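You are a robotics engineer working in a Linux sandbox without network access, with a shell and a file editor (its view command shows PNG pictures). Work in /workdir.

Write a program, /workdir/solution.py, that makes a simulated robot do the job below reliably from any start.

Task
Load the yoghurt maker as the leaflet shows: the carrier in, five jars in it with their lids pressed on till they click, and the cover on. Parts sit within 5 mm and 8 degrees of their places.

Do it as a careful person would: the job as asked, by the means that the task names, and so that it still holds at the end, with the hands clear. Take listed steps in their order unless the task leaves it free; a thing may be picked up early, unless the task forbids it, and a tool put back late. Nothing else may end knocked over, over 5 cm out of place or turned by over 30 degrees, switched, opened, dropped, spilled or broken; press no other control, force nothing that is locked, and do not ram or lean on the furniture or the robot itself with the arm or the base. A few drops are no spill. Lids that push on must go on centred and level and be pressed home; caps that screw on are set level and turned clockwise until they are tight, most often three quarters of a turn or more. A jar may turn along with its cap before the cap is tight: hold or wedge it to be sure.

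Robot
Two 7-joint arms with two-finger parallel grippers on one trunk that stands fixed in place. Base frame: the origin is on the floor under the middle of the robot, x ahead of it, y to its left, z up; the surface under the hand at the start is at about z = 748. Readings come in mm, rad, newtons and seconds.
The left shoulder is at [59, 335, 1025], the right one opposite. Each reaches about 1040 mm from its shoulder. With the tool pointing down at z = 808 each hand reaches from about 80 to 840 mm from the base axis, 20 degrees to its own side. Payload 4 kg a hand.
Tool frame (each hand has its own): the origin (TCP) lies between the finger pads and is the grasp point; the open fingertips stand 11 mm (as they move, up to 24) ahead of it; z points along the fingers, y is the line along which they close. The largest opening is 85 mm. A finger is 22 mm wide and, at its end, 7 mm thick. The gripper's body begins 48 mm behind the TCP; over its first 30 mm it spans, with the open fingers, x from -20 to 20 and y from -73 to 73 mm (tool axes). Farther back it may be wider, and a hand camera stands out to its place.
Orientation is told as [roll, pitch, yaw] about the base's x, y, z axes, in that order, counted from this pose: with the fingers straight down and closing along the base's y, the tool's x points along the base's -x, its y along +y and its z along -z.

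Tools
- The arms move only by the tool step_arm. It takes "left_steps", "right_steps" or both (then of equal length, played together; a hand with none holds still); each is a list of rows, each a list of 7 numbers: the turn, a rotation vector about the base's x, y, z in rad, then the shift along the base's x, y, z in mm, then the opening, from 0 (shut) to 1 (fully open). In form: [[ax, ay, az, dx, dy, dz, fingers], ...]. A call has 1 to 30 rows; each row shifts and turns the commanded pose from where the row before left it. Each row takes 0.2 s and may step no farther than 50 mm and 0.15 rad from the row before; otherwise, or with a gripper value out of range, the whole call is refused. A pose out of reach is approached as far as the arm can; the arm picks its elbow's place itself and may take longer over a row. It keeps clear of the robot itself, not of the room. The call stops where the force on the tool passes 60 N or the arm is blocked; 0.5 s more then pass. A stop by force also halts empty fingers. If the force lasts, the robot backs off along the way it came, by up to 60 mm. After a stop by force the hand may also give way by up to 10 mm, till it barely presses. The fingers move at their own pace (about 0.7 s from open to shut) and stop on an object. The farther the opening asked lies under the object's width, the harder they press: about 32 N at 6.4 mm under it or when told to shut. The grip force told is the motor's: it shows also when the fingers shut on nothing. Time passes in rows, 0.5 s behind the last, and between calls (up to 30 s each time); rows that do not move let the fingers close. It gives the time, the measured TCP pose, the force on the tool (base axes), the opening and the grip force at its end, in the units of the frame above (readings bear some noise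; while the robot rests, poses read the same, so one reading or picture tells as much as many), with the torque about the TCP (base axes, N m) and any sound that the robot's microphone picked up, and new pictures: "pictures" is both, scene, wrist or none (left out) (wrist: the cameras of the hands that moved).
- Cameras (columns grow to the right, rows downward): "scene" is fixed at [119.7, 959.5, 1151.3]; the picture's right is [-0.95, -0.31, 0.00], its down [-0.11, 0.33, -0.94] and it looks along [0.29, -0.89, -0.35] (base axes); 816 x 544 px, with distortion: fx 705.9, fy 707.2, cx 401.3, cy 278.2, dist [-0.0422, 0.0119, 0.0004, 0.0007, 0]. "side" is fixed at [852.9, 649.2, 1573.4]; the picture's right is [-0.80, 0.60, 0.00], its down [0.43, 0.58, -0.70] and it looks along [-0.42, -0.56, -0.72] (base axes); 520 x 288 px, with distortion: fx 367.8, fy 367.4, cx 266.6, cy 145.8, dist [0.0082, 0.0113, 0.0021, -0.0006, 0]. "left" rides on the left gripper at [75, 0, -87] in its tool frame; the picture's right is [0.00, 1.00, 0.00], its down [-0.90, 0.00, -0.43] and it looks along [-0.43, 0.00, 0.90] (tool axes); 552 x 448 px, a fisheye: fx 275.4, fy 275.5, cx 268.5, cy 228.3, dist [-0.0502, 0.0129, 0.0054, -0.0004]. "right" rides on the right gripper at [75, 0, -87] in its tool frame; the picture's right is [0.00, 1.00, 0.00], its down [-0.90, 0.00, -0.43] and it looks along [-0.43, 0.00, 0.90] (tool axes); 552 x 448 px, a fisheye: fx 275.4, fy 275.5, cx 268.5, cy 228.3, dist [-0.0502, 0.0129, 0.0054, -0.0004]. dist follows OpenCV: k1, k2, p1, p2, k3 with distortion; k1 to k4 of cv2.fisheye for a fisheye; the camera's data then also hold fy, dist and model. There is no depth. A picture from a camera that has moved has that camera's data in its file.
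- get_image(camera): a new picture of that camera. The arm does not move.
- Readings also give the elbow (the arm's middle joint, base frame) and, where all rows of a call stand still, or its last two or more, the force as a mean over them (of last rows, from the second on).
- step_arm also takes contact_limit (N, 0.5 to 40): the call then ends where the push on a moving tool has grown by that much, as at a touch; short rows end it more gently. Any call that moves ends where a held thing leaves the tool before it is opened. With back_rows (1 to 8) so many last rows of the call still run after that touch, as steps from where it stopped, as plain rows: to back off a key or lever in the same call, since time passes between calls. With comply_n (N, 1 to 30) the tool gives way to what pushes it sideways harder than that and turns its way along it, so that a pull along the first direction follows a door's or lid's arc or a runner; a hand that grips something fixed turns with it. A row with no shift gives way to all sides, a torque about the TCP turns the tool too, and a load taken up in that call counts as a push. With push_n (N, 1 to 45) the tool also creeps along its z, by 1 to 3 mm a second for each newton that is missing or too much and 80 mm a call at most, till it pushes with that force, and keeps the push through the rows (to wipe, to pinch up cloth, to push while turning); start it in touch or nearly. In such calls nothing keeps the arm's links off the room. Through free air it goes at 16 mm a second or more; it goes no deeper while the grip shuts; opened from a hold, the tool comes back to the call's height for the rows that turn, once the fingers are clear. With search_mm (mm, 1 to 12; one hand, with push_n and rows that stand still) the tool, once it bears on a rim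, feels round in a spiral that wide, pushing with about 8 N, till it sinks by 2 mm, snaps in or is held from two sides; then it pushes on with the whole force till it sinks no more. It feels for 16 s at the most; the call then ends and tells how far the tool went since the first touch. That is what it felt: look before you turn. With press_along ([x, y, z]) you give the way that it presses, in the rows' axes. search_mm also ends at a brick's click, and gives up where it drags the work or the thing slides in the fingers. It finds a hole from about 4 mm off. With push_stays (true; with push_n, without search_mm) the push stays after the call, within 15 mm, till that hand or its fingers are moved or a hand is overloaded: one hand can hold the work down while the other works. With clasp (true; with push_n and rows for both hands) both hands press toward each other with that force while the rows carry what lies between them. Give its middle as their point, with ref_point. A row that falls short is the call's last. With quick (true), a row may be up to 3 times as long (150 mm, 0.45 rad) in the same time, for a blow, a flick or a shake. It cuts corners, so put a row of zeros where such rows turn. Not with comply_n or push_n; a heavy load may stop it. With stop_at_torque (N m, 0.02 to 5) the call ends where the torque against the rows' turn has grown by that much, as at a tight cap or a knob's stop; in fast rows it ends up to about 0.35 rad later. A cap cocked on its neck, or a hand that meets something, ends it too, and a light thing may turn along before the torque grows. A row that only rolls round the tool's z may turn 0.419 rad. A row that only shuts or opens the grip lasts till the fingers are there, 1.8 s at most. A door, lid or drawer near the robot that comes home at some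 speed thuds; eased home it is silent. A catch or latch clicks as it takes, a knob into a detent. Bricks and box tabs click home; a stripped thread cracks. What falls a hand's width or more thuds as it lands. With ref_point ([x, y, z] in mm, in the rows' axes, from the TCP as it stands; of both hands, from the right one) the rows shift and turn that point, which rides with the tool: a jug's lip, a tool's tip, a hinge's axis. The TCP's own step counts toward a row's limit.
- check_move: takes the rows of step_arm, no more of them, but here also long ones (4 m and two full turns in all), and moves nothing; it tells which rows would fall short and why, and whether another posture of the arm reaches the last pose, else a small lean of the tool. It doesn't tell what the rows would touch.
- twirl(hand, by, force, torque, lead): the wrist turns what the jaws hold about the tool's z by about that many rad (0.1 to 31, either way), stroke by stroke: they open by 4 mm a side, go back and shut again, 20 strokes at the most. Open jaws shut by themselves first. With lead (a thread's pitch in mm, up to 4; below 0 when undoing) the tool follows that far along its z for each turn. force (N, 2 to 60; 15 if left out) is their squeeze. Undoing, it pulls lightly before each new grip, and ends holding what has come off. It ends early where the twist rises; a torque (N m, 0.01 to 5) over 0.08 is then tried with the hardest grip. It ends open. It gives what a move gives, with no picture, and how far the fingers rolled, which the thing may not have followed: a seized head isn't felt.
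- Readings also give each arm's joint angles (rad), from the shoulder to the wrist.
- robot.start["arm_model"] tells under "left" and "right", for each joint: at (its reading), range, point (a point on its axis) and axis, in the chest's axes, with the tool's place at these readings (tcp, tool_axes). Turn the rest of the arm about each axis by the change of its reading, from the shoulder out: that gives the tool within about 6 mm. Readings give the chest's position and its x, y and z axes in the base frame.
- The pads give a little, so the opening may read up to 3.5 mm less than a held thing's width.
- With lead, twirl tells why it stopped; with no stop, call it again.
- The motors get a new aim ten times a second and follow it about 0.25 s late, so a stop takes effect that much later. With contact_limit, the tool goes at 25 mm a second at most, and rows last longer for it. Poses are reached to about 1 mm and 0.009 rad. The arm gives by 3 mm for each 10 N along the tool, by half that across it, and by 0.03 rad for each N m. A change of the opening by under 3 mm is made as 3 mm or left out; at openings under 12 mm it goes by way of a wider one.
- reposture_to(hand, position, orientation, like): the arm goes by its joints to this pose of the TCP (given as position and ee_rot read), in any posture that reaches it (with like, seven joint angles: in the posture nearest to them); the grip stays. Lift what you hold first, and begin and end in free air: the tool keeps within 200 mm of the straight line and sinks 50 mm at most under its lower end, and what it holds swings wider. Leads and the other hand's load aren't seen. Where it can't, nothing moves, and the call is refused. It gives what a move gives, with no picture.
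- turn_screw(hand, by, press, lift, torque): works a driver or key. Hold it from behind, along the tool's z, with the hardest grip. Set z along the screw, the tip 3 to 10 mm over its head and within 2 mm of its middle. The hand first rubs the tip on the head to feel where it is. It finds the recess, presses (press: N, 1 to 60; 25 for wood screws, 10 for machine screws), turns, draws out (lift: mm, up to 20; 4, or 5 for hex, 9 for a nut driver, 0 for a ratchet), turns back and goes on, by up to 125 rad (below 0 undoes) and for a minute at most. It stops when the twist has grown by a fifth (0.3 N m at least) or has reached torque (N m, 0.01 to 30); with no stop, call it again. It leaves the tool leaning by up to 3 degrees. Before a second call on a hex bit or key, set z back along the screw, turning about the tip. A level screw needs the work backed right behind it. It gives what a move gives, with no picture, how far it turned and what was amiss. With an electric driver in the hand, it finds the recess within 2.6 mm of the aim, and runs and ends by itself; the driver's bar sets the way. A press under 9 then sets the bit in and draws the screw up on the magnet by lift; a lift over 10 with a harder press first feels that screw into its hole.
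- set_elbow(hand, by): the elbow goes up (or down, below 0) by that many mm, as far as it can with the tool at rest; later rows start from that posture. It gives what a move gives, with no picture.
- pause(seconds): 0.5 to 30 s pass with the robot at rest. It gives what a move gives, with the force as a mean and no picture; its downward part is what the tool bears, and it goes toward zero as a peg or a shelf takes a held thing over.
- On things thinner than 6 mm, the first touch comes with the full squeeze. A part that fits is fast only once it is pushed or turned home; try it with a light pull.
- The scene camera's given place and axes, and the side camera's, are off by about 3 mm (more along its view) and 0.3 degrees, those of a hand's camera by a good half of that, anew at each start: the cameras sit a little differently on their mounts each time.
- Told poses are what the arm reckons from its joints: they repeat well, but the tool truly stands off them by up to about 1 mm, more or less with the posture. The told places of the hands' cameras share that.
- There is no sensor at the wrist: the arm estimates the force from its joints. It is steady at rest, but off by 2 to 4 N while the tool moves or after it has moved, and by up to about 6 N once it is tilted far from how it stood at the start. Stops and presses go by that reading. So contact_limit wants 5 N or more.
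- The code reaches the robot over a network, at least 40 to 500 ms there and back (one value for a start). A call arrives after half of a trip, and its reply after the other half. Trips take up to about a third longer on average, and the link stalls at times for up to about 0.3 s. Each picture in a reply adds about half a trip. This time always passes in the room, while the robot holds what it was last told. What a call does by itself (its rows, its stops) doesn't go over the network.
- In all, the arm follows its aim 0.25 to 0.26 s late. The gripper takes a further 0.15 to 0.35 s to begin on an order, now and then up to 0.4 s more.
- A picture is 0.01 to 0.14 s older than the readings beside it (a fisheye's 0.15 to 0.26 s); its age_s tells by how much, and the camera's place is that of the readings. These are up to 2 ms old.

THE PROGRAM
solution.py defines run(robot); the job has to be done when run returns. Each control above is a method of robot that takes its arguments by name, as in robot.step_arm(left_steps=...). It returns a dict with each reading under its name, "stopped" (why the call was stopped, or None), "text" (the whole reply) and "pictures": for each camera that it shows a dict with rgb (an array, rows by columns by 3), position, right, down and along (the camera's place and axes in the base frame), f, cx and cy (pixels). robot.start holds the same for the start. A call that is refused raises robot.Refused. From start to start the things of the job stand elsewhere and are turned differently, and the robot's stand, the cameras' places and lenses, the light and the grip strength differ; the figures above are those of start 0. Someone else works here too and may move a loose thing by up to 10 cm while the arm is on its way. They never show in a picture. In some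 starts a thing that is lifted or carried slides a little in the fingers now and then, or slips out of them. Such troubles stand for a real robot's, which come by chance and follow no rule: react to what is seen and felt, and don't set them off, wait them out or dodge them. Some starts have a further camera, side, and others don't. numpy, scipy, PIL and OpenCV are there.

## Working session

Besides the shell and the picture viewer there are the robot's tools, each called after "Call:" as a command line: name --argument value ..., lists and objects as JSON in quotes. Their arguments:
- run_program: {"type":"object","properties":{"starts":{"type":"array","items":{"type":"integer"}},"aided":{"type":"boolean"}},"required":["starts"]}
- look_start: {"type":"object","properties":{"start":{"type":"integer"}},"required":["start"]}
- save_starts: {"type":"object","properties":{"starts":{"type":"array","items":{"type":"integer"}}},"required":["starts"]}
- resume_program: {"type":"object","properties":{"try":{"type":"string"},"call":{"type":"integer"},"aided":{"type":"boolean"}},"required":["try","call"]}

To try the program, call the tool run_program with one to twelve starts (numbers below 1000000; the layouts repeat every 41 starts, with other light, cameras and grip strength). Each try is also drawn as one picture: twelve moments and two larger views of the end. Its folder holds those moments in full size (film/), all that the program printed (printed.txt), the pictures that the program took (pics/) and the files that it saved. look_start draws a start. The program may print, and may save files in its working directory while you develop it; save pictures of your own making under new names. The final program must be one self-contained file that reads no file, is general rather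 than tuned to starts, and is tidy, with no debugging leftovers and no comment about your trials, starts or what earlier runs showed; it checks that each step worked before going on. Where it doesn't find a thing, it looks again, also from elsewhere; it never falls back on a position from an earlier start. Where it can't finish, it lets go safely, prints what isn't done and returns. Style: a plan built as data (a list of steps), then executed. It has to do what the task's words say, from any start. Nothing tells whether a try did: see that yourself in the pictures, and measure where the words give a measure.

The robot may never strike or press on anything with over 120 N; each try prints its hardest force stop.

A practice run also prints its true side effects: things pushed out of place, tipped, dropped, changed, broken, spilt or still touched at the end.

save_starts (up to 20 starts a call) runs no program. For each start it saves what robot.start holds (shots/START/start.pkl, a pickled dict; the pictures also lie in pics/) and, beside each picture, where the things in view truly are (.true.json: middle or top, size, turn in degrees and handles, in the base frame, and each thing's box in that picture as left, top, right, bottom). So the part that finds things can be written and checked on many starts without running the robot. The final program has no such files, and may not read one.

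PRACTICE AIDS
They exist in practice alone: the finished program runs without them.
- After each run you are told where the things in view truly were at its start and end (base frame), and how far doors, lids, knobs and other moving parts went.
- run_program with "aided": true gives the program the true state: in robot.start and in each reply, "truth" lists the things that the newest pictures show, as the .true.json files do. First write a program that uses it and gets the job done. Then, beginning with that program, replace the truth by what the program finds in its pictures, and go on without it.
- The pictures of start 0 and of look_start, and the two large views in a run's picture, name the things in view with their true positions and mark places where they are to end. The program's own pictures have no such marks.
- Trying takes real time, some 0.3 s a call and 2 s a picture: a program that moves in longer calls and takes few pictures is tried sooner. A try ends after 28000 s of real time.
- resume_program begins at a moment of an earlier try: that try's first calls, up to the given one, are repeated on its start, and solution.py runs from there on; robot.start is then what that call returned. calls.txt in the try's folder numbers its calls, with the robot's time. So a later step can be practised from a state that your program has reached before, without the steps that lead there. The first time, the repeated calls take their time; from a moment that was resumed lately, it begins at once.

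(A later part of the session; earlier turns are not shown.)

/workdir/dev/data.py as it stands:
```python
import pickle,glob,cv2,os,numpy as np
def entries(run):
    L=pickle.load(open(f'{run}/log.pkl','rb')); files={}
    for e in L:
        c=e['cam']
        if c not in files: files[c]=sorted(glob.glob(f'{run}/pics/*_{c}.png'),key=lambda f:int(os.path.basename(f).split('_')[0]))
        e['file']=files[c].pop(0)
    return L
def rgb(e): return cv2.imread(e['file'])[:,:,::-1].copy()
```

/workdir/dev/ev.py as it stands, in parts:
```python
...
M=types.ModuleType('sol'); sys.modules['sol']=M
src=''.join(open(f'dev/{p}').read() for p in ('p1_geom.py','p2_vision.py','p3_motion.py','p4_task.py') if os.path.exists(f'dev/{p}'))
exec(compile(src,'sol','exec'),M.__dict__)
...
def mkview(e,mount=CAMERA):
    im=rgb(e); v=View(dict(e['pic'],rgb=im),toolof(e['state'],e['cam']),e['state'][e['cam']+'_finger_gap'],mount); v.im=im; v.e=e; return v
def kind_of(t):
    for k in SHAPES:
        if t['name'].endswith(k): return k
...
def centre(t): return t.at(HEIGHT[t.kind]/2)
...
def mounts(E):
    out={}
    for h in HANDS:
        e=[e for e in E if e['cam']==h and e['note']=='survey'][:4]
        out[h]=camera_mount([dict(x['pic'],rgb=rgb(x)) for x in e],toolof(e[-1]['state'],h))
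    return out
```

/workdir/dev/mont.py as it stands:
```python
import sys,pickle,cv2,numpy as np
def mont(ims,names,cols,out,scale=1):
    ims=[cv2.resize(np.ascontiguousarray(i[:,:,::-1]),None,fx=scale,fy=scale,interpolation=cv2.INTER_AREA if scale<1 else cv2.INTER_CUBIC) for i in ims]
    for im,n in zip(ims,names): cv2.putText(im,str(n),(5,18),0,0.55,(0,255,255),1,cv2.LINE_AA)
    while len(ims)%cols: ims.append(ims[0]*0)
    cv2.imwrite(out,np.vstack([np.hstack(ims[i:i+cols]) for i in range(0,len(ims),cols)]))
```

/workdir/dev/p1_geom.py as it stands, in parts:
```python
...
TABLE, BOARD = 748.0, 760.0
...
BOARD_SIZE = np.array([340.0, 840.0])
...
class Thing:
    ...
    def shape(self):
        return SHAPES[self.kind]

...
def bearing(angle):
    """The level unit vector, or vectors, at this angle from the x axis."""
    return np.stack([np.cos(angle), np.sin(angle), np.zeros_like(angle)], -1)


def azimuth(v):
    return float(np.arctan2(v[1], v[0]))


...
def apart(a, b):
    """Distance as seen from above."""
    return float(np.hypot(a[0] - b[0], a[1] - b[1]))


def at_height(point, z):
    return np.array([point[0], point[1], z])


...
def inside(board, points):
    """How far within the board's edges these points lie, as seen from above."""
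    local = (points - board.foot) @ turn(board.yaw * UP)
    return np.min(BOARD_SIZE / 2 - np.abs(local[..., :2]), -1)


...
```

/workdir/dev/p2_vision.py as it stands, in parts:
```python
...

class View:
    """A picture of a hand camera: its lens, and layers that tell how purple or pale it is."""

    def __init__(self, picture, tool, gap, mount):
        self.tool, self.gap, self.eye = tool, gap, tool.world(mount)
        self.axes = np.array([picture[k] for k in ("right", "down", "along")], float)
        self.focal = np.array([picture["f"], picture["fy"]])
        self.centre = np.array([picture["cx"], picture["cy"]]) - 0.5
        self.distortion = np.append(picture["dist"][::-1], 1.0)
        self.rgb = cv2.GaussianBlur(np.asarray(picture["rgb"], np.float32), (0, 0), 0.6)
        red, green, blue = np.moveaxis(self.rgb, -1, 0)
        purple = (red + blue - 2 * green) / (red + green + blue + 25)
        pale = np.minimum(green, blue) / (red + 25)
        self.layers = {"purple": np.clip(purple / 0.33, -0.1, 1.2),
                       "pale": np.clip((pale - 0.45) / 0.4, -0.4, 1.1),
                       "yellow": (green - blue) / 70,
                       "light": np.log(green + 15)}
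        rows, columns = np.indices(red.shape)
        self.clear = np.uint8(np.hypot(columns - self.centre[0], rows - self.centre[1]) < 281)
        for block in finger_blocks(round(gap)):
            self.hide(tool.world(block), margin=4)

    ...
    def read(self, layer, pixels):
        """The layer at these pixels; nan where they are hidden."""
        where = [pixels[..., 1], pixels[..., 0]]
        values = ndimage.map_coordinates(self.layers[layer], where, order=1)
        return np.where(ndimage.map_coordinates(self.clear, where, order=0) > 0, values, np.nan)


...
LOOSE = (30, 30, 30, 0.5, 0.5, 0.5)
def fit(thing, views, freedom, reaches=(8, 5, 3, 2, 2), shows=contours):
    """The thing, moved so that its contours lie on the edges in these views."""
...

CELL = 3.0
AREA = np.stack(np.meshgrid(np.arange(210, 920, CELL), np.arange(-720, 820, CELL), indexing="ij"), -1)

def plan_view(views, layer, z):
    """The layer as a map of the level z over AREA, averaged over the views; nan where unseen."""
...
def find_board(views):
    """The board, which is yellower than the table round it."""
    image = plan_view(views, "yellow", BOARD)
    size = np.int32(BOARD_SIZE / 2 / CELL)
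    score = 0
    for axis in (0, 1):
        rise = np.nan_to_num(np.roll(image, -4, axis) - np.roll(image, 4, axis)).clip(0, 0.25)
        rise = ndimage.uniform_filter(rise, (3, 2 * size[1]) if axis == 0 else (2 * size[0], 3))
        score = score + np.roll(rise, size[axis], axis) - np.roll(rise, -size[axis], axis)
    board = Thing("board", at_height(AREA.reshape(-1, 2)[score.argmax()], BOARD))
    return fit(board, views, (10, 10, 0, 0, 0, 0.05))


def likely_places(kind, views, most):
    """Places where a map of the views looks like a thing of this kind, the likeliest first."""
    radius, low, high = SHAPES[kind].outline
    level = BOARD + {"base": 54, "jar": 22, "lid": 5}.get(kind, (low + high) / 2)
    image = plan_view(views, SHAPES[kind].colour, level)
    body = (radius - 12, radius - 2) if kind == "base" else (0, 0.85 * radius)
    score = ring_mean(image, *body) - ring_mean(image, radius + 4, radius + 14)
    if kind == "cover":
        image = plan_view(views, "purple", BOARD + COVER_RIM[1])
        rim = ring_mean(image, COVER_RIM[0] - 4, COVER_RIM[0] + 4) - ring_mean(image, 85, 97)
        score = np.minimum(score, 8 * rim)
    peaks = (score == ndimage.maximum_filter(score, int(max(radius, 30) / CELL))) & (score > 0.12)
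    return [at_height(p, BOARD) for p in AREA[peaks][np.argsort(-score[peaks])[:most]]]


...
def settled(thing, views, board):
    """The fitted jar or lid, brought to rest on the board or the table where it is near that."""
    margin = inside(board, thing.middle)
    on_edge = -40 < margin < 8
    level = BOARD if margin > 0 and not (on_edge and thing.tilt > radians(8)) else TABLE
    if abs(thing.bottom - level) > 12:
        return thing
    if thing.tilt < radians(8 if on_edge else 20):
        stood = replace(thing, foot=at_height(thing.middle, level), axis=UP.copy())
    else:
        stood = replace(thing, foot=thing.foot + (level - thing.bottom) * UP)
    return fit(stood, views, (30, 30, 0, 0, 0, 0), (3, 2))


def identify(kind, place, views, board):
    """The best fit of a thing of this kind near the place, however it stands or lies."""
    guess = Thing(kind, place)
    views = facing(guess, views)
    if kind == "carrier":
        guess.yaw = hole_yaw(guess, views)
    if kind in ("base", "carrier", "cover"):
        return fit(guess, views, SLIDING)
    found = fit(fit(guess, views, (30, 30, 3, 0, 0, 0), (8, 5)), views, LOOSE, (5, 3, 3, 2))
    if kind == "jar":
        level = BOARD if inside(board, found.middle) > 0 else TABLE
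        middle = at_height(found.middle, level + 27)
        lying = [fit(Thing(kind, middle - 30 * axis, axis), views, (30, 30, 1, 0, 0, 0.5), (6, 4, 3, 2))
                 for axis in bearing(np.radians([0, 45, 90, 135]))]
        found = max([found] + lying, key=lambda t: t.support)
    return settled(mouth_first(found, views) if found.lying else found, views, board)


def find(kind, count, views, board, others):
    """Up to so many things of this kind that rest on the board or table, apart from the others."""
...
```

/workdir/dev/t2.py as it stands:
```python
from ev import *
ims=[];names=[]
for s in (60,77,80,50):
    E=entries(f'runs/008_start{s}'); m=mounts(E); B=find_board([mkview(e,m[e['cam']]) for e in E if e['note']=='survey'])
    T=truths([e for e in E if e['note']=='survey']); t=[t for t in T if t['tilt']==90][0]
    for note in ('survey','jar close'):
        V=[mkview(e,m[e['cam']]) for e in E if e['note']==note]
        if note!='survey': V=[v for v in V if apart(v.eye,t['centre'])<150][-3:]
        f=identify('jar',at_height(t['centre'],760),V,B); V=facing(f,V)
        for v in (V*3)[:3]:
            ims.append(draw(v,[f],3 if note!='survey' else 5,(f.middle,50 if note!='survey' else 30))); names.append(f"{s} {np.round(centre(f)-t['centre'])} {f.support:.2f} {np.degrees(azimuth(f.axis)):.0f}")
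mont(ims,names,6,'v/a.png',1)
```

View /workdir/v/a.png

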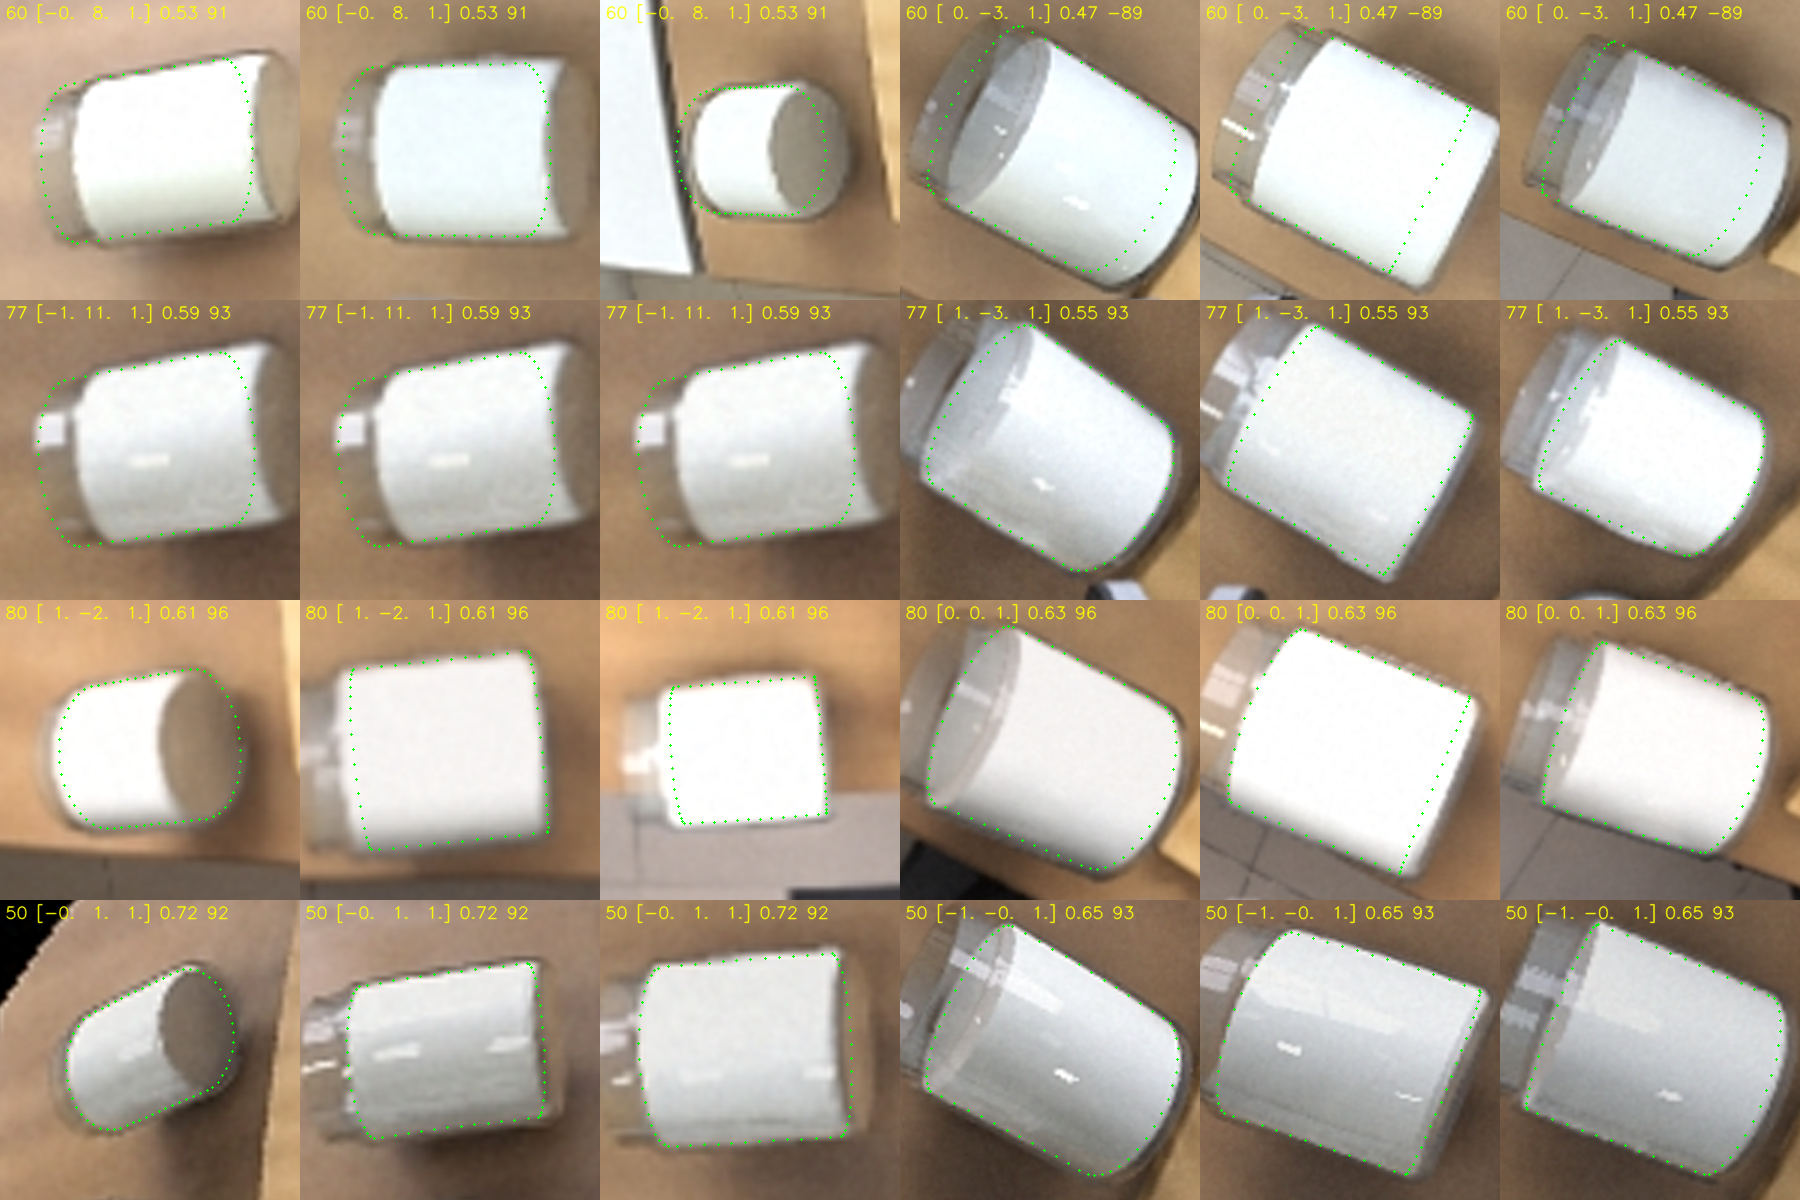

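```bash
cd /workdir/dev && python3 - <<'E'
s=open('p2_vision.py').read()
a=s.index('    score = 0\n'); b=s.index('    board = Thing("board"')
s=s[:a]+'''    score = ndimage.uniform_filter(np.nan_to_num(image).clip(0, 1.2), 2 * size)
    for axis, side in np.ndindex(2, 2):
        way = 2 * side - 1
        rise = np.nan_to_num(np.roll(image, -4 * way, axis) - np.roll(image, 4 * way, axis))
        rise = ndimage.uniform_filter1d(rise.clip(-0.25, 0.25), 2 * size[1 - axis], 1 - axis)
        score += np.roll(ndimage.uniform_filter1d(rise, 5, axis), way * size[axis], axis)
'''+s[b:]
s=s.replace('''        pale = np.minimum(green, blue) / (red + 25)
''','')
s=s.replace('''"pale": np.clip((pale - 0.45) / 0.4, -0.4, 1.1),''','''"pale": (np.minimum(green, blue) - PK * red) / PS,''')
s=s.replace('class View:','PK,PS=0.5,90\nclass View:')
open('p2_vision.py','w').write(s)
E
python3 -W ignore t1.py | cut -c1-200; python3 -W ignore t2.py
```

```text
-- 44 board [1. 0.] 0.1 0.54 base [0.78 0,0,0] label None carrier [0.79 0,-0,0] cover [0.83 0,1,-0]
    jar [0.75 -1,0,0] [0.75 0,1,0] [0.71 -0,-0,0] [0.67 -1,0,0] [0.60 -1,0,0]
    lid [0.84 1,-1,-1 t18/21 az-93] [0.82 -0,0,0] [0.77 1,-0,0] [0.76 2,-1,0] [0.72 0,-1,0] t 4.0
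-- 50 board [1. 1.] -0.0 0.51 base [0.70 -1,1,0] label 0.0 carrier [0.83 -0,1,0] cover [0.78 -0,1,-0]
    jar [0.72 -0,1,0] [0.71 -0,1,1 t90/90 az92] [0.71 -1,1,0] [0.70 -0,1,0] [0.64 -0,1,0] X0.46[928. 239. 775.]
    lid [0.87 0,1,0] [0.87 -0,1,0] [0.81 -0,1,-0 t20/22 az-93] [0.79 -0,1,0] [0.79 1,1,0] t 4.1
-- 57 board [  67. -194.] 1.7 0.1 base [0.73 -1,-0,0] label -1.0 carrier [0.81 -1,-1,0] cover [0.79 1,-0,-0]
    jar [0.66 -0,-0,0 t1/0 az-15] X0.57[936. 272. 775.]
    lid [0.83 -0,-1,0] t 4.4
-- 58 board [ 1. -0.] -0.2 0.56 base [0.68 -0,-0,0] label 0.0 carrier [0.84 0,-1,0] cover [0.77 1,-0,-0]
    jar [0.76 1,-0,0] [0.74 1,0,1 t17/16 az101] [0.72 1,-0,1 t90/90 az89] [0.66 0,0,0] [0.62 0,0,0]
    lid [0.84 0,-1,-2 t14/17 az-94] [0.84 -0,-0,0] [0.83 0,-1,0] [0.82 0,-0,0] [0.68 1,-1,0] t 4.1
-- 60 board [-1.  0.] -0.1 0.47 base [0.65 -1,-2,0] label 0.0 carrier [0.72 0,-1,0] cover [0.81 -0,-2,-0]
    jar [0.67 -1,-2,0] [0.65 -2,-1,0] [0.65 0,-2,1 t90/90 az91] [0.64 -2,-1,0] [0.62 -1,-2,0] X0.46[905. 264. 775.]
    lid [0.79 0,-0,0] [0.74 1,-0,0] [0.74 -2,-1,0] [0.72 1,-1,0] [0.68 0,-1,0] t 3.7
-- 70 board [0. 1.] 0.3 0.5 base [0.69 -0,-1,0] label 0.0 carrier [0.72 -1,-0,0] cover [0.77 -0,-1,-0]
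    jar [0.69 -1,-1,0] [0.67 -1,-1,1 t18/17 az92] [0.63 -1,-0,1 t15/15 az91] [0.62 -1,-1,0] [0.58 -1,-2,0] X0.48[931.   4. 775.]
    lid [0.89 -2,-1,0] [0.83 -1,-2,0] [0.76 -2,-1,0] [0.75 -1,-1,0] [0.58 -1,-0,-6 t0/13 az0] t 3.8
-- 76 board [2. 1.] 0.5 0.47 base [0.64 1,2,0] label None carrier [0.77 2,2,0] cover [0.64 -1,1,-0]
    jar [0.71 -2,-1,0 t17/19 az89] [0.66 -2,0,0] [0.64 0,-1,0] [0.62 -2,-2,-0 t16/20 az90] [0.59 -1,0,0]
    lid [0.79 1,0,0] [0.77 2,2,0] [0.76 2,1,-1 t16/17 az-85] [0.72 1,-0,0] [0.51 -0,2,-7 t9/0 az56] t 3.8
-- 77 board [59.  2.] 0.5 0.19 base [0.56 -1,-1,0] label 1.0 carrier [0.75 -0,-1,0] cover [0.74 -0,-0,-0]
    jar [0.79 0,-0,-0 t15/17 az90] [0.76 -1,-1,2 t2/0 az97] [0.73 -1,-1,1 t1/0 az131] [0.66 -0,-0,1 t1/0 az100] [0.55 -1,11,1 t90/90 az93]
    lid [0.66 1,-0,-3 t13/21 az-77] t 4.0
-- 78 board [0. 2.] 0.0 0.47 base [0.69 -1,0,0] label 0.0 carrier [0.84 -1,1,0] cover [0.75 1,1,-0]
    jar [0.68 -1,1,0] [0.68 -1,1,0] [0.66 -1,1,0] [0.65 -1,0,0] [0.58 -1,1,0]
    lid [0.87 -1,0,-0 t24/25 az179] [0.84 -2,0,0] [0.83 -2,2,0] [0.82 -1,1,0] [0.72 -0,1,0] t 4.1
-- 80 board [-1.  3.] -0.3 0.5 base [0.76 -1,1,0] label None carrier [0.83 -1,1,0] cover [0.80 -2,1,-0]
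    jar [0.70 -1,1,0] [0.70 -2,1,0] [0.67 -2,1,0] [0.61 0,1,1 t90/90 az97] [0.58 -2,1,0]
    lid [0.86 -1,1,0] [0.85 -1,1,0] [0.83 -0,2,0] [0.81 -1,1,0] [0.80 -0,2,0] t 3.8
-- 81 board [1. 1.] 0.2 0.37 base [0.71 0,-0,0] label 1.0 carrier [0.75 1,-0,0] cover [0.77 0,-1,-0]
    jar [0.79 1,-0,0] [0.69 -0,-0,0] [0.69 -0,0,0] [0.68 -1,-0,0] [0.64 -1,-1,0]
    lid [0.82 -0,0,0] [0.82 -1,-1,0] [0.80 1,0,0] [0.78 -1,-0,0] [0.68 1,0,0] t 4.1
```

View /workdir/v/a.png

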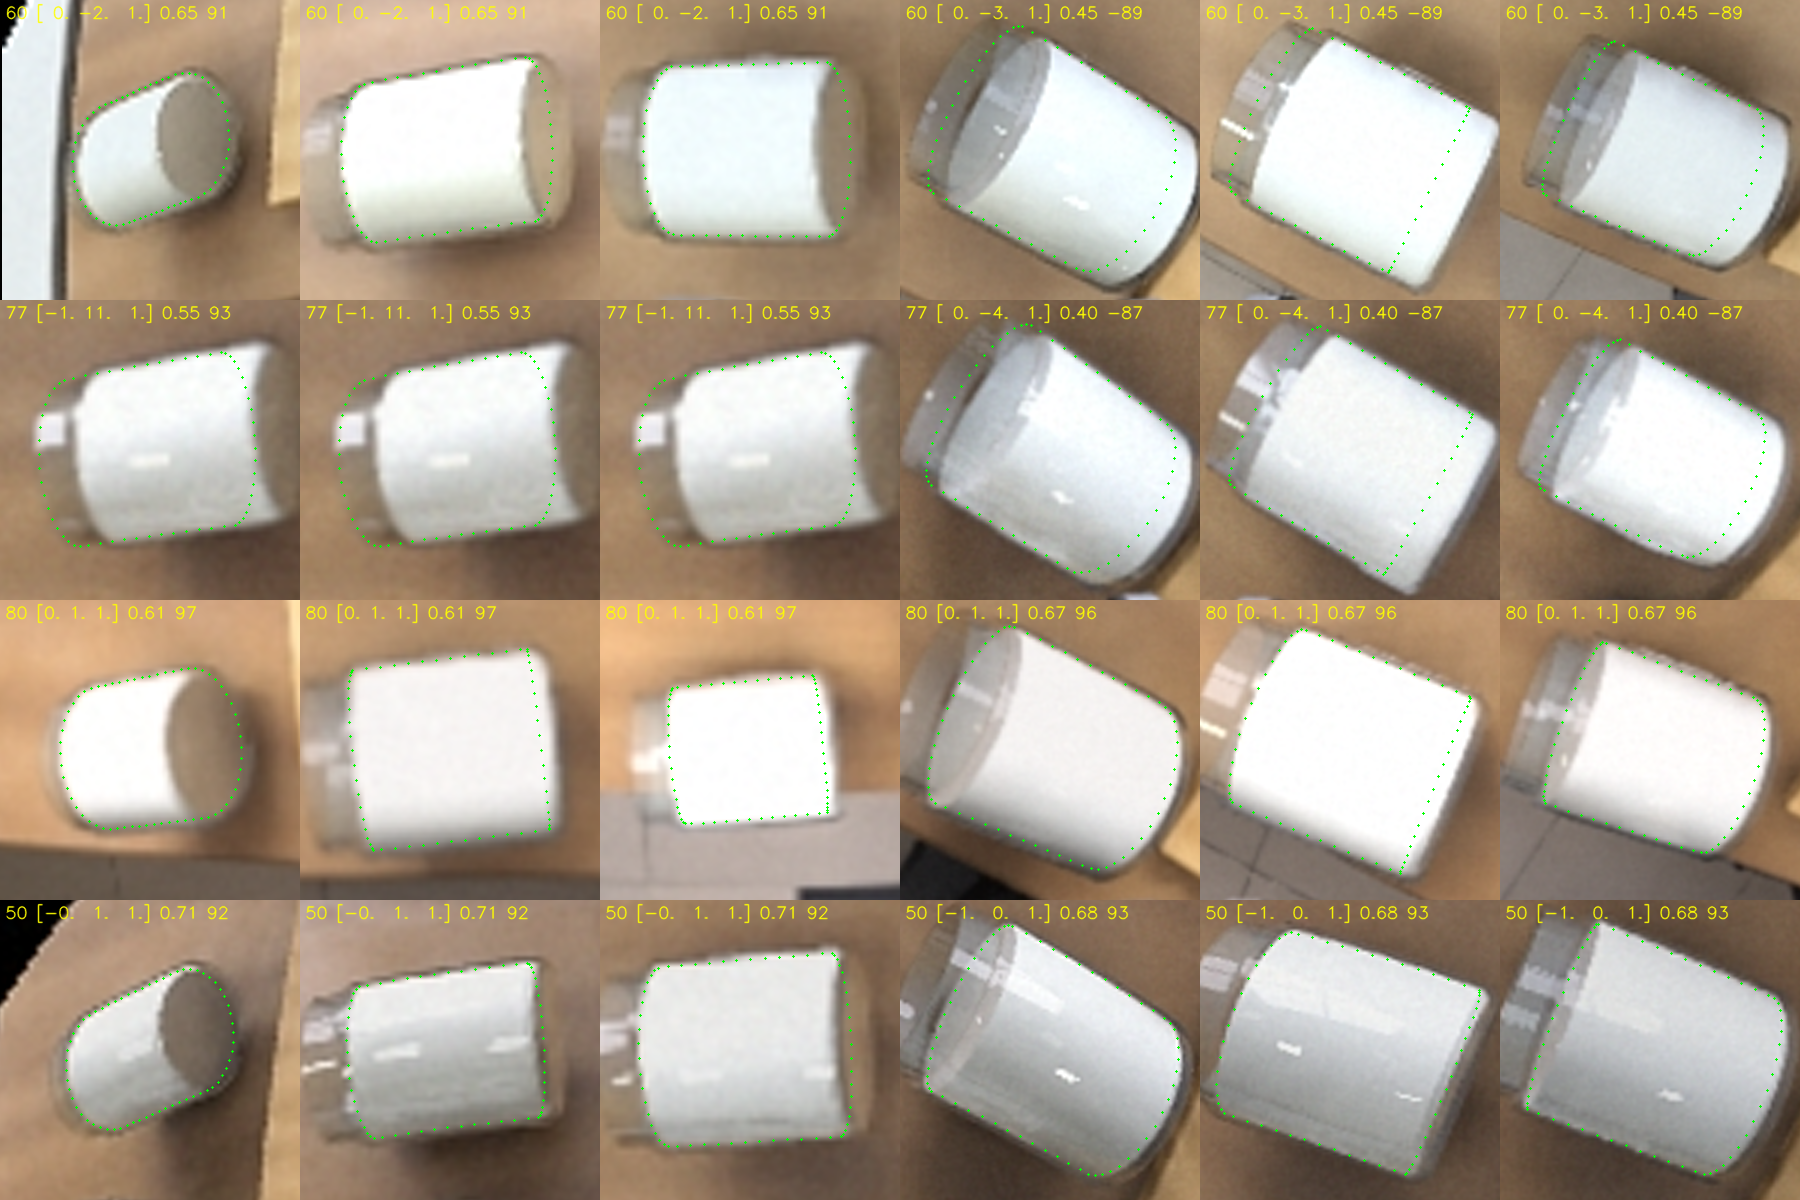

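```bash
cd /workdir/dev && python3 - <<'E'
s=open('p2_vision.py').read()
a=s.index('    image = plan_view(views, "yellow"'); b=s.index('def likely_places')
s=s[:a]+'''    image = np.nan_to_num(plan_view(views, "yellow", BOARD))
    bamboo = np.clip((image / np.percentile(image, 94) - 0.65) / 0.25, 0, 1)
    score = ndimage.uniform_filter(bamboo, np.int32(BOARD_SIZE / CELL), mode="constant")
    middle = at_height(AREA.reshape(-1, 2)[score.argmax()], BOARD)
    fits = [fit(Thing("board", middle, yaw=yaw), views, (10, 10, 0, 0, 0, 0.05)) for yaw in (-0.03, 0.03)]
    return max(fits, key=lambda t: t.support)


'''+s[b:]
s=s.replace('''        found = max([found] + lying, key=lambda t: t.support)
''','''        found = max([found] + lying, key=lambda t: t.support)
    if found.lying:
        slid = [replace(found, foot=found.foot + by * found.axis) for by in (-12, -6, 0, 6, 12)]
        found = max([fit(t, views, (30, 30, 1, 0, 0, 0.5), (4, 3, 2)) for t in slid], key=lambda t: t.support)
''')
open('p2_vision.py','w').write(s)
E
python3 -W ignore t1.py > /tmp/o; grep -o '^-- [0-9]* board.*base' /tmp/o | tr '\n' ' '; grep -A2 -E '^-- (57|77|60)' /tmp/o
cat > t8.py <<'E'
from ev import *
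for s in (44,50,57,58,60,70,76,77,78,80,81):
    E=entries(f'runs/008_start{s}'); m=mounts(E); B=find_board([mkview(e,m[e['cam']]) for e in E if e['note']=='survey'])
    C=[e for e in E if 'close' in e['note']]; out=[]
    for i in range(0,len(C),3):
        k=C[i]['note'][:3]; V=[mkview(e,m[e['cam']]) for e in C[i:i+3]]; c=(V[0].tool.place+V[1].tool.place)/2
        t=min([t for t in C[i+2]['truth'] if kind_of(t)==k],key=lambda t:apart(c,t['centre']))
        for d in ([0,0,0],[4,-3,0],[-3,5,0]):
            f=identify(k,at_height(t['centre'],760)+d,V,B); dd=centre(f)-t['centre']
            o=f"[{k} {f.support:.2f} {dd[0]:.0f},{dd[1]:.0f},{dd[2]:.0f} t{np.degrees(f.tilt):.0f}/{t['tilt']} az{np.degrees(azimuth(f.axis)):.0f}]"
            if d[0]==0: out.append(o); f0=f
            elif np.linalg.norm(f.foot-f0.foot)>1.5: out.append('ALT'+o)
    print(s,' '.join(out))
E
python3 -W ignore t8.py
```

```text
-- 44 board [1. 0.] 0.1 0.54 base -- 50 board [1. 1.] -0.0 0.51 base -- 57 board [  -6. -167.] -0.2 0.23 base -- 58 board [   0. -164.] -0.1 0.37 base -- 60 board [-1.  0.] -0.1 0.47 base -- 70 board [0. 1.] 0.3 0.5 base -- 76 board [2. 1.] 0.5 0.47 base -- 77 board [ 0. -0.] -0.2 0.42 base -- 78 board [0. 2.] 0.0 0.47 base -- 80 board [-1.  3.] -0.3 0.5 base -- 81 board [1. 1.] 0.2 0.37 base -- 57 board [  -6. -167.] -0.2 0.23 base [0.73 -1,-0,0] label -1.0 carrier [0.81 -1,-1,0] cover [0.79 1,-0,-0]
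    jar [0.69 0,-0,0] [0.64 0,-0,0] [0.64 -0,-1,0] X0.57[936. 272. 775.]
    lid [0.83 -0,-1,0] [0.81 0,-1,0] [0.80 -1,-0,0] [0.77 1,-1,0] [0.76 1,-1,0] t 4.7
--
-- 60 board [-1.  0.] -0.1 0.47 base [0.65 -1,-2,0] label 0.0 carrier [0.72 0,-1,0] cover [0.81 -0,-2,-0]
    jar [0.67 -1,-2,0] [0.65 -2,-1,0] [0.65 0,-2,1 t90/90 az91] [0.64 -2,-1,0] [0.62 -1,-2,0] X0.53[925.  23. 775.] X0.46[905. 264. 775.]
    lid [0.79 0,-0,0] [0.74 1,-0,0] [0.74 -2,-1,0] [0.72 1,-1,0] [0.68 0,-1,0] t 3.9
--
-- 77 board [ 0. -0.] -0.2 0.42 base [0.56 -1,-1,0] label 1.0 carrier [0.75 -0,-1,0] cover [0.74 -0,-0,-0]
    jar [0.79 0,-0,-0 t15/17 az90] [0.73 -1,-1,0] [0.71 -1,-0,0] [0.68 0,-1,1 t90/90 az93] [0.64 -1,0,0]
    lid [0.79 -1,-0,0] [0.76 -2,0,0] [0.74 1,1,0] [0.74 0,-1,0] [0.66 1,-0,-3 t13/21 az-77] t 4.2
44 [jar 0.74 -0,0,0 t0/0 az0] [lid 0.85 0,-0,-0 t20/21 az-93] [lid 0.78 0,-0,0 t0/0 az0]
50 [jar 0.63 -0,1,1 t90/90 az92] [jar 0.75 -0,0,0 t0/0 az0] [lid 0.83 -1,0,0 t21/22 az-92]
57 
58 [jar 0.59 -1,1,0 t0/0 az0] [jar 0.71 0,0,1 t90/90 az89] [lid 0.56 1,-0,4 t0/17 az0]
60 [jar 0.71 0,-2,1 t90/90 az91] [lid 0.71 1,0,0 t0/0 az0] [lid 0.73 1,0,0 t0/0 az0]
70 [jar 0.66 -1,-0,0 t17/17 az94] [jar 0.66 -1,-0,1 t15/15 az91] [lid 0.74 -1,1,-2 t9/13 az-101]
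76 [jar 0.73 -1,1,1 t20/19 az92] [jar 0.74 -1,1,1 t19/20 az93] [lid 0.80 1,0,-1 t17/17 az-96]
77 [jar 0.77 0,-1,1 t18/17 az98] ALT[jar 0.54 -1,-1,-1 t12/17 az88] [jar 0.63 0,-1,1 t90/90 az93] [lid 0.82 -0,-1,-0 t20/21 az-89]
78 [lid 0.87 -1,-0,-0 t25/25 az-180] [lid 0.82 -1,1,0 t0/0 az0]
80 [jar 0.66 0,1,1 t90/90 az96] [lid 0.83 -0,2,0 t0/0 az0]
81 [jar 0.76 1,-0,0 t0/0 az0] [lid 0.75 1,1,0 t0/0 az0]
```

```bash
cd /workdir/dev && python3 - <<'E'
s=open('p2_vision.py').read()
a=s.index('    image = np.nan_to_num(plan_view(views, "yellow"'); b=s.index('    middle = at_height(AREA.reshape')
s=s[:a]+'''    image = np.nan_to_num(plan_view(views, "yellow", BOARD))
    image /= np.percentile(image, 94)
    size = np.int32(BOARD_SIZE / CELL)
    score = ndimage.uniform_filter(np.clip(image - 0.6, 0, 0.3), size, mode="constant") ** 2
    for axis, way in ((0, 1), (0, -1), (1, 1), (1, -1)):
        inner, outer = np.roll(image, -4 * way, axis), np.roll(image, 4 * way, axis)
        edge = np.clip(inner - outer - 0.04, 0, 0.15) * (inner > 0.55)
        edge = ndimage.uniform_filter(edge, (5, size[1]) if axis == 0 else (size[0], 5))
        score *= np.roll(edge, way * size[axis] // 2, axis) + 0.005
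'''+s[b:]
s=s.replace('''    found = fit(fit(guess, views, (30, 30, 3, 0, 0, 0), (8, 5)), views, LOOSE, (5, 3, 3, 2))
''','''    level = fit(guess, views, (30, 30, 3, 0, 0, 0), (8, 5))
    starts = [level]
    if EDGE_ZONE[0] < inside(board, level.middle) < EDGE_ZONE[1]:
        nudges = bearing(board.yaw + np.arange(4) * np.pi / 2)
        downhill = nudges[np.argmin(inside(board, level.middle + nudges))]
        for tilt in np.radians([0, 14, 22]):
            foot = at_height(level.middle, TABLE + level.shape.solid[0][0] * np.sin(tilt))
            propped = Thing(kind, foot, np.cos(tilt) * UP + np.sin(tilt) * downhill)
            propped.foot += at_height(level.middle - propped.middle, 0)
            starts.append(fit(propped, views, (30, 30, 0, 0, 0, 0), (5, 3)))
    found = max([fit(t, views, LOOSE, (4, 3, 2)) for t in starts], key=lambda t: t.support)
''')
s=s.replace('on_edge = -40 < margin < 8','on_edge = EDGE_ZONE[0] < margin < EDGE_ZONE[1]')
s=s.replace('CELL = 3.0\n','EDGE_ZONE = (-42, 8)    # how far inside the board a thing may be that its edge props up\nCELL = 3.0\n')
s=s.replace('''        level = BOARD if inside(board, found.middle) > 0 else TABLE
        middle = at_height(found.middle, level + 27)
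''','''        middle = at_height(found.middle, (BOARD if inside(board, found.middle) > 0 else TABLE) + 27)
''')
open('p2_vision.py','w').write(s)
E
python3 -W ignore t1.py > /tmp/o; grep -o '^-- [0-9]* board.*base' /tmp/o | tr '\n' ' '; echo; grep -o '\[[^[]* t[0-9]*/[0-9]* az[-0-9]*\]\|X0[^]]*]' /tmp/o | tr '\n' ' '; echo; python3 -W ignore t8.py
```

```text
-- 44 board [1. 0.] 0.1 0.54 base -- 50 board [1. 1.] -0.0 0.51 base -- 57 board [-0. -1.] -0.1 0.41 base -- 58 board [ 1. -0.] -0.2 0.56 base -- 60 board [-1.  0.] -0.1 0.47 base -- 70 board [0. 1.] 0.3 0.5 base -- 76 board [2. 1.] 0.5 0.47 base -- 77 board [ 0. -0.] -0.2 0.42 base -- 78 board [0. 2.] 0.0 0.47 base -- 80 board [-1.  3.] -0.3 0.5 base -- 81 board [1. 1.] 0.2 0.37 base 
[0.84 1,-1,-1 t18/21 az-93] [0.71 -0,1,1 t90/90 az92] X0.48[941.  94. 775.] X0.46[928. 239. 775.] [0.81 -0,1,-0 t20/22 az-93] X0.57[936. 272. 775.] [0.74 1,0,1 t17/16 az101] [0.72 1,-0,1 t90/90 az90] [0.84 0,-1,-2 t14/17 az-94] [0.65 0,-2,1 t90/90 az91] X0.49[925. -13. 775.] X0.46[905. 264. 775.] X0.46[ 915. -110.  761.] [0.67 -2,-0,0 t17/17 az91] [0.63 -1,-0,1 t15/15 az90] X0.45[933.  -3. 775.] [0.58 -1,-0,-6 t0/13 az0] [0.71 -2,-1,0 t17/19 az89] [0.66 -1,-2,1 t20/20 az88] [0.76 2,1,-1 t16/17 az-85] [0.78 0,-0,-0 t15/17 az90] [0.68 0,-1,1 t90/90 az93] [0.70 -0,-0,1 t22/21 az-85] [0.87 -1,0,-0 t25/25 az179] [0.61 0,1,1 t90/90 az97] 
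44 [jar 0.74 -0,0,0 t0/0 az0] [lid 0.85 0,-0,-0 t20/21 az-93] [lid 0.78 0,-0,0 t0/0 az0]
50 [jar 0.63 -0,1,1 t90/90 az92] [jar 0.75 -0,0,0 t0/0 az0] [lid 0.83 -1,0,0 t21/22 az-92]
57 
58 [jar 0.59 -1,1,0 t0/0 az0] [jar 0.71 0,0,1 t90/90 az89] [lid 0.81 -1,0,-1 t15/17 az-88]
60 [jar 0.71 0,-2,1 t90/90 az91] [lid 0.71 1,0,0 t0/0 az0] [lid 0.73 1,0,0 t0/0 az0]
70 [jar 0.66 -1,-0,0 t17/17 az93] [jar 0.66 -1,-0,1 t15/15 az91] [lid 0.74 -1,1,-2 t9/13 az-101]
76 [jar 0.73 -0,1,1 t20/19 az93] [jar 0.76 -1,1,1 t20/20 az94] [lid 0.80 1,0,-0 t17/17 az-96]
77 [jar 0.76 0,-1,1 t18/17 az98] [jar 0.63 0,-1,1 t90/90 az93] [lid 0.82 -0,-1,-0 t20/21 az-89]
78 [lid 0.87 -1,-0,-0 t25/25 az-180] [lid 0.82 -1,1,0 t0/0 az0]
80 [jar 0.66 0,1,1 t90/90 az96] [lid 0.83 -0,2,0 t0/0 az0]
81 [jar 0.76 1,-0,0 t0/0 az0] [lid 0.75 1,1,0 t0/0 az0]
```

```bash
cd /workdir && cat dev/p1_geom.py
```

```text
"""Loads the yoghurt maker: the carrier, five jars, their lids and the cover.

Lengths are in mm and angles in rad, in the robot's base frame. The hand cameras find the
things; every step is checked by sight and touch, and tried again where it did not work.
"""
from dataclasses import dataclass, field, replace
from functools import lru_cache
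from math import radians

import cv2
import numpy as np
from scipy import ndimage
from scipy.spatial.transform import Rotation

UP = np.array([0.0, 0.0, 1.0])
TABLE, BOARD = 748.0, 760.0
HANDS = ("left", "right")
OPEN = 85.0


# ---------------------------------------------------------------- the things

@dataclass(frozen=True)
class Shape:
    colour: str         # the layer of a picture in which the thing shows
    outline: tuple      # the cylinder that shows in it: radius, from height, to height
    solid: tuple = ()   # the cylinders that a hand has to keep clear of
    width: float = 0    # between the pads when it is held
    tips: float = 0     # height of the fingertips' lowest corner when it is held
    bite: float = 0     # how far the fingertips then reach past its axis


SHAPES = {
    "board": Shape("yellow", (0, 0, 0)),
    "base": Shape("pale", (108, 47, 51), ((108, 0, 58),)),
    "carrier": Shape("purple", (97.3, 0, 3), ((97, 0, 3), (10, 0, 50)), 19.6, 23, 5),
    "jar": Shape("pale", (24.8, 6, 54), ((27, 0, 68),), 53.8, 38, 5),
    "lid": Shape("purple", (28, 0, 14), ((28.5, 0, 15),), 56.7, 2.5),
    "cover": Shape("purple", (15.5, 68, 81), ((108, 0, 60), (16, 0, 81)), 31.6, 63),
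}
BOARD_SIZE = np.array([340.0, 840.0])
HOLE_RADIUS, HOLE_RING, HOLE_PITCH = 28.5, 62.0, radians(72)
COVER_RIM = (106.5, 2.0)                 # radius and height of the cover's purple ring
LABEL_HALF = 22                          # degrees from the middle of the base's label to its ends
SEAT = {"carrier": 42.0, "jar": 22.0, "lid": 81.0, "cover": 50.0}   # above the base's foot


@dataclass(eq=False)
class Thing:
    kind: str
    foot: np.ndarray                     # middle of its bottom
    axis: np.ndarray = field(default_factory=UP.copy)
    yaw: float = 0.0                     # toward a hole of the carrier, or the base's label
    support: float = 0.0                 # share of its outline that the pictures bear out

    @property
    def shape(self):
        return SHAPES[self.kind]

    @property
    def tilt(self):
        return float(np.arccos(np.clip(self.axis[2], -1, 1)))

    @property
    def middle(self):
        """Middle of the part that shows in the pictures."""
        return self.at(np.mean(self.shape.outline[1:]))

    @property
    def lying(self):
        return self.tilt > radians(55)

    @property
    def bottom(self):
        """Height of its lowest point."""
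        radius, _, top = self.shape.solid[0]
        return min(self.foot[2], self.at(top)[2]) - radius * np.sin(self.tilt)

    def at(self, height):
        return self.foot + height * self.axis

    def holes(self):
        return [self.foot + HOLE_RING * bearing(self.yaw + i * HOLE_PITCH) for i in range(5)]


def unit(v):
    return v / (np.linalg.norm(v, axis=-1, keepdims=True) + 1e-9)


def bearing(angle):
    """The level unit vector, or vectors, at this angle from the x axis."""
    return np.stack([np.cos(angle), np.sin(angle), np.zeros_like(angle)], -1)


def azimuth(v):
    return float(np.arctan2(v[1], v[0]))


def wrap(angle, period=2 * np.pi):
    return (angle + period / 2) % period - period / 2


def apart(a, b):
    """Distance as seen from above."""
    return float(np.hypot(a[0] - b[0], a[1] - b[1]))


def at_height(point, z):
    return np.array([point[0], point[1], z])


def turn(rotation_vector):
    return Rotation.from_rotvec(rotation_vector).as_matrix()


def upright_to(axis):
    """The shortest rotation that takes the vertical to this axis."""
    hinge = np.cross(UP, axis) + [1e-7, 0, 0]
    return turn(unit(hinge) * np.arccos(np.clip(axis[2], -1, 1)))


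def inside(board, points):
    """How far within the board's edges these points lie, as seen from above."""
    local = (points - board.foot) @ turn(board.yaw * UP)
    return np.min(BOARD_SIZE / 2 - np.abs(local[..., :2]), -1)


# ---------------------------------------------------------------- the hand

CAMERA = np.array([75.0, 0.0, -87.0])    # in the tool's frame


@dataclass(eq=False)
class Pose:
    place: np.ndarray
    axes: np.ndarray

    def world(self, points):
        return np.asarray(points) @ self.axes.T + self.place

    def local(self, points):
        return (np.asarray(points) - self.place) @ self.axes

    def shifted(self, by):
        return Pose(self.place + by, self.axes)

    def raised_to(self, z):
        return Pose(at_height(self.place, max(z, self.place[2])), self.axes)


def attitude(heading, lean):
    """Tool axes with the camera on the side of the heading and the fingers leaning that way."""
    return turn([0, 0, heading]) @ turn([0, -lean, 0]) @ np.diag([1.0, -1.0, -1.0])


def fingertip(gap):
    """How far the fingertips stand ahead of the TCP at this opening."""
    return np.sqrt(57.15 ** 2 - (gap / 2 - 4.9) ** 2) - 32.5


@lru_cache(maxsize=None)
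def finger_blocks(gap):
    """Surface points of the convex blocks that make up fingers and palm, in the tool's frame."""
    half, tip = gap / 2, fingertip(gap)
    sections = [  # from and to: z, half width along x, least and greatest y
        ((tip, 11, half, half + 7), (tip - 36, 11, half, half + 12)),
        ((tip - 36, 13.5, half, half + 20), (tip - 57, 19.5, half, half + 32)),
        ((tip - 44, 19.5, half - 2, half + 22), (-62, 19.5, 5, 30)),
        ((tip - 57, 14, half, half + 32), (-95, 14, 30, 66)),
        ((-48, 20, 0, 22), (-80, 36, 0, 42)),
    ]
    along, across, out = np.meshgrid(np.linspace(0, 1, 6), [-1, 0, 1], [0, 0.5, 1])
    blocks = []
    for first, last in sections:
        z, wide, inner, outer = (a + (b - a) * along for a, b in zip(first, last))
        points = np.stack([across * wide, inner + out * (outer - inner), z], -1).reshape(-1, 3)
        blocks += [points, points * [1, -1, 1]]
    return blocks
```

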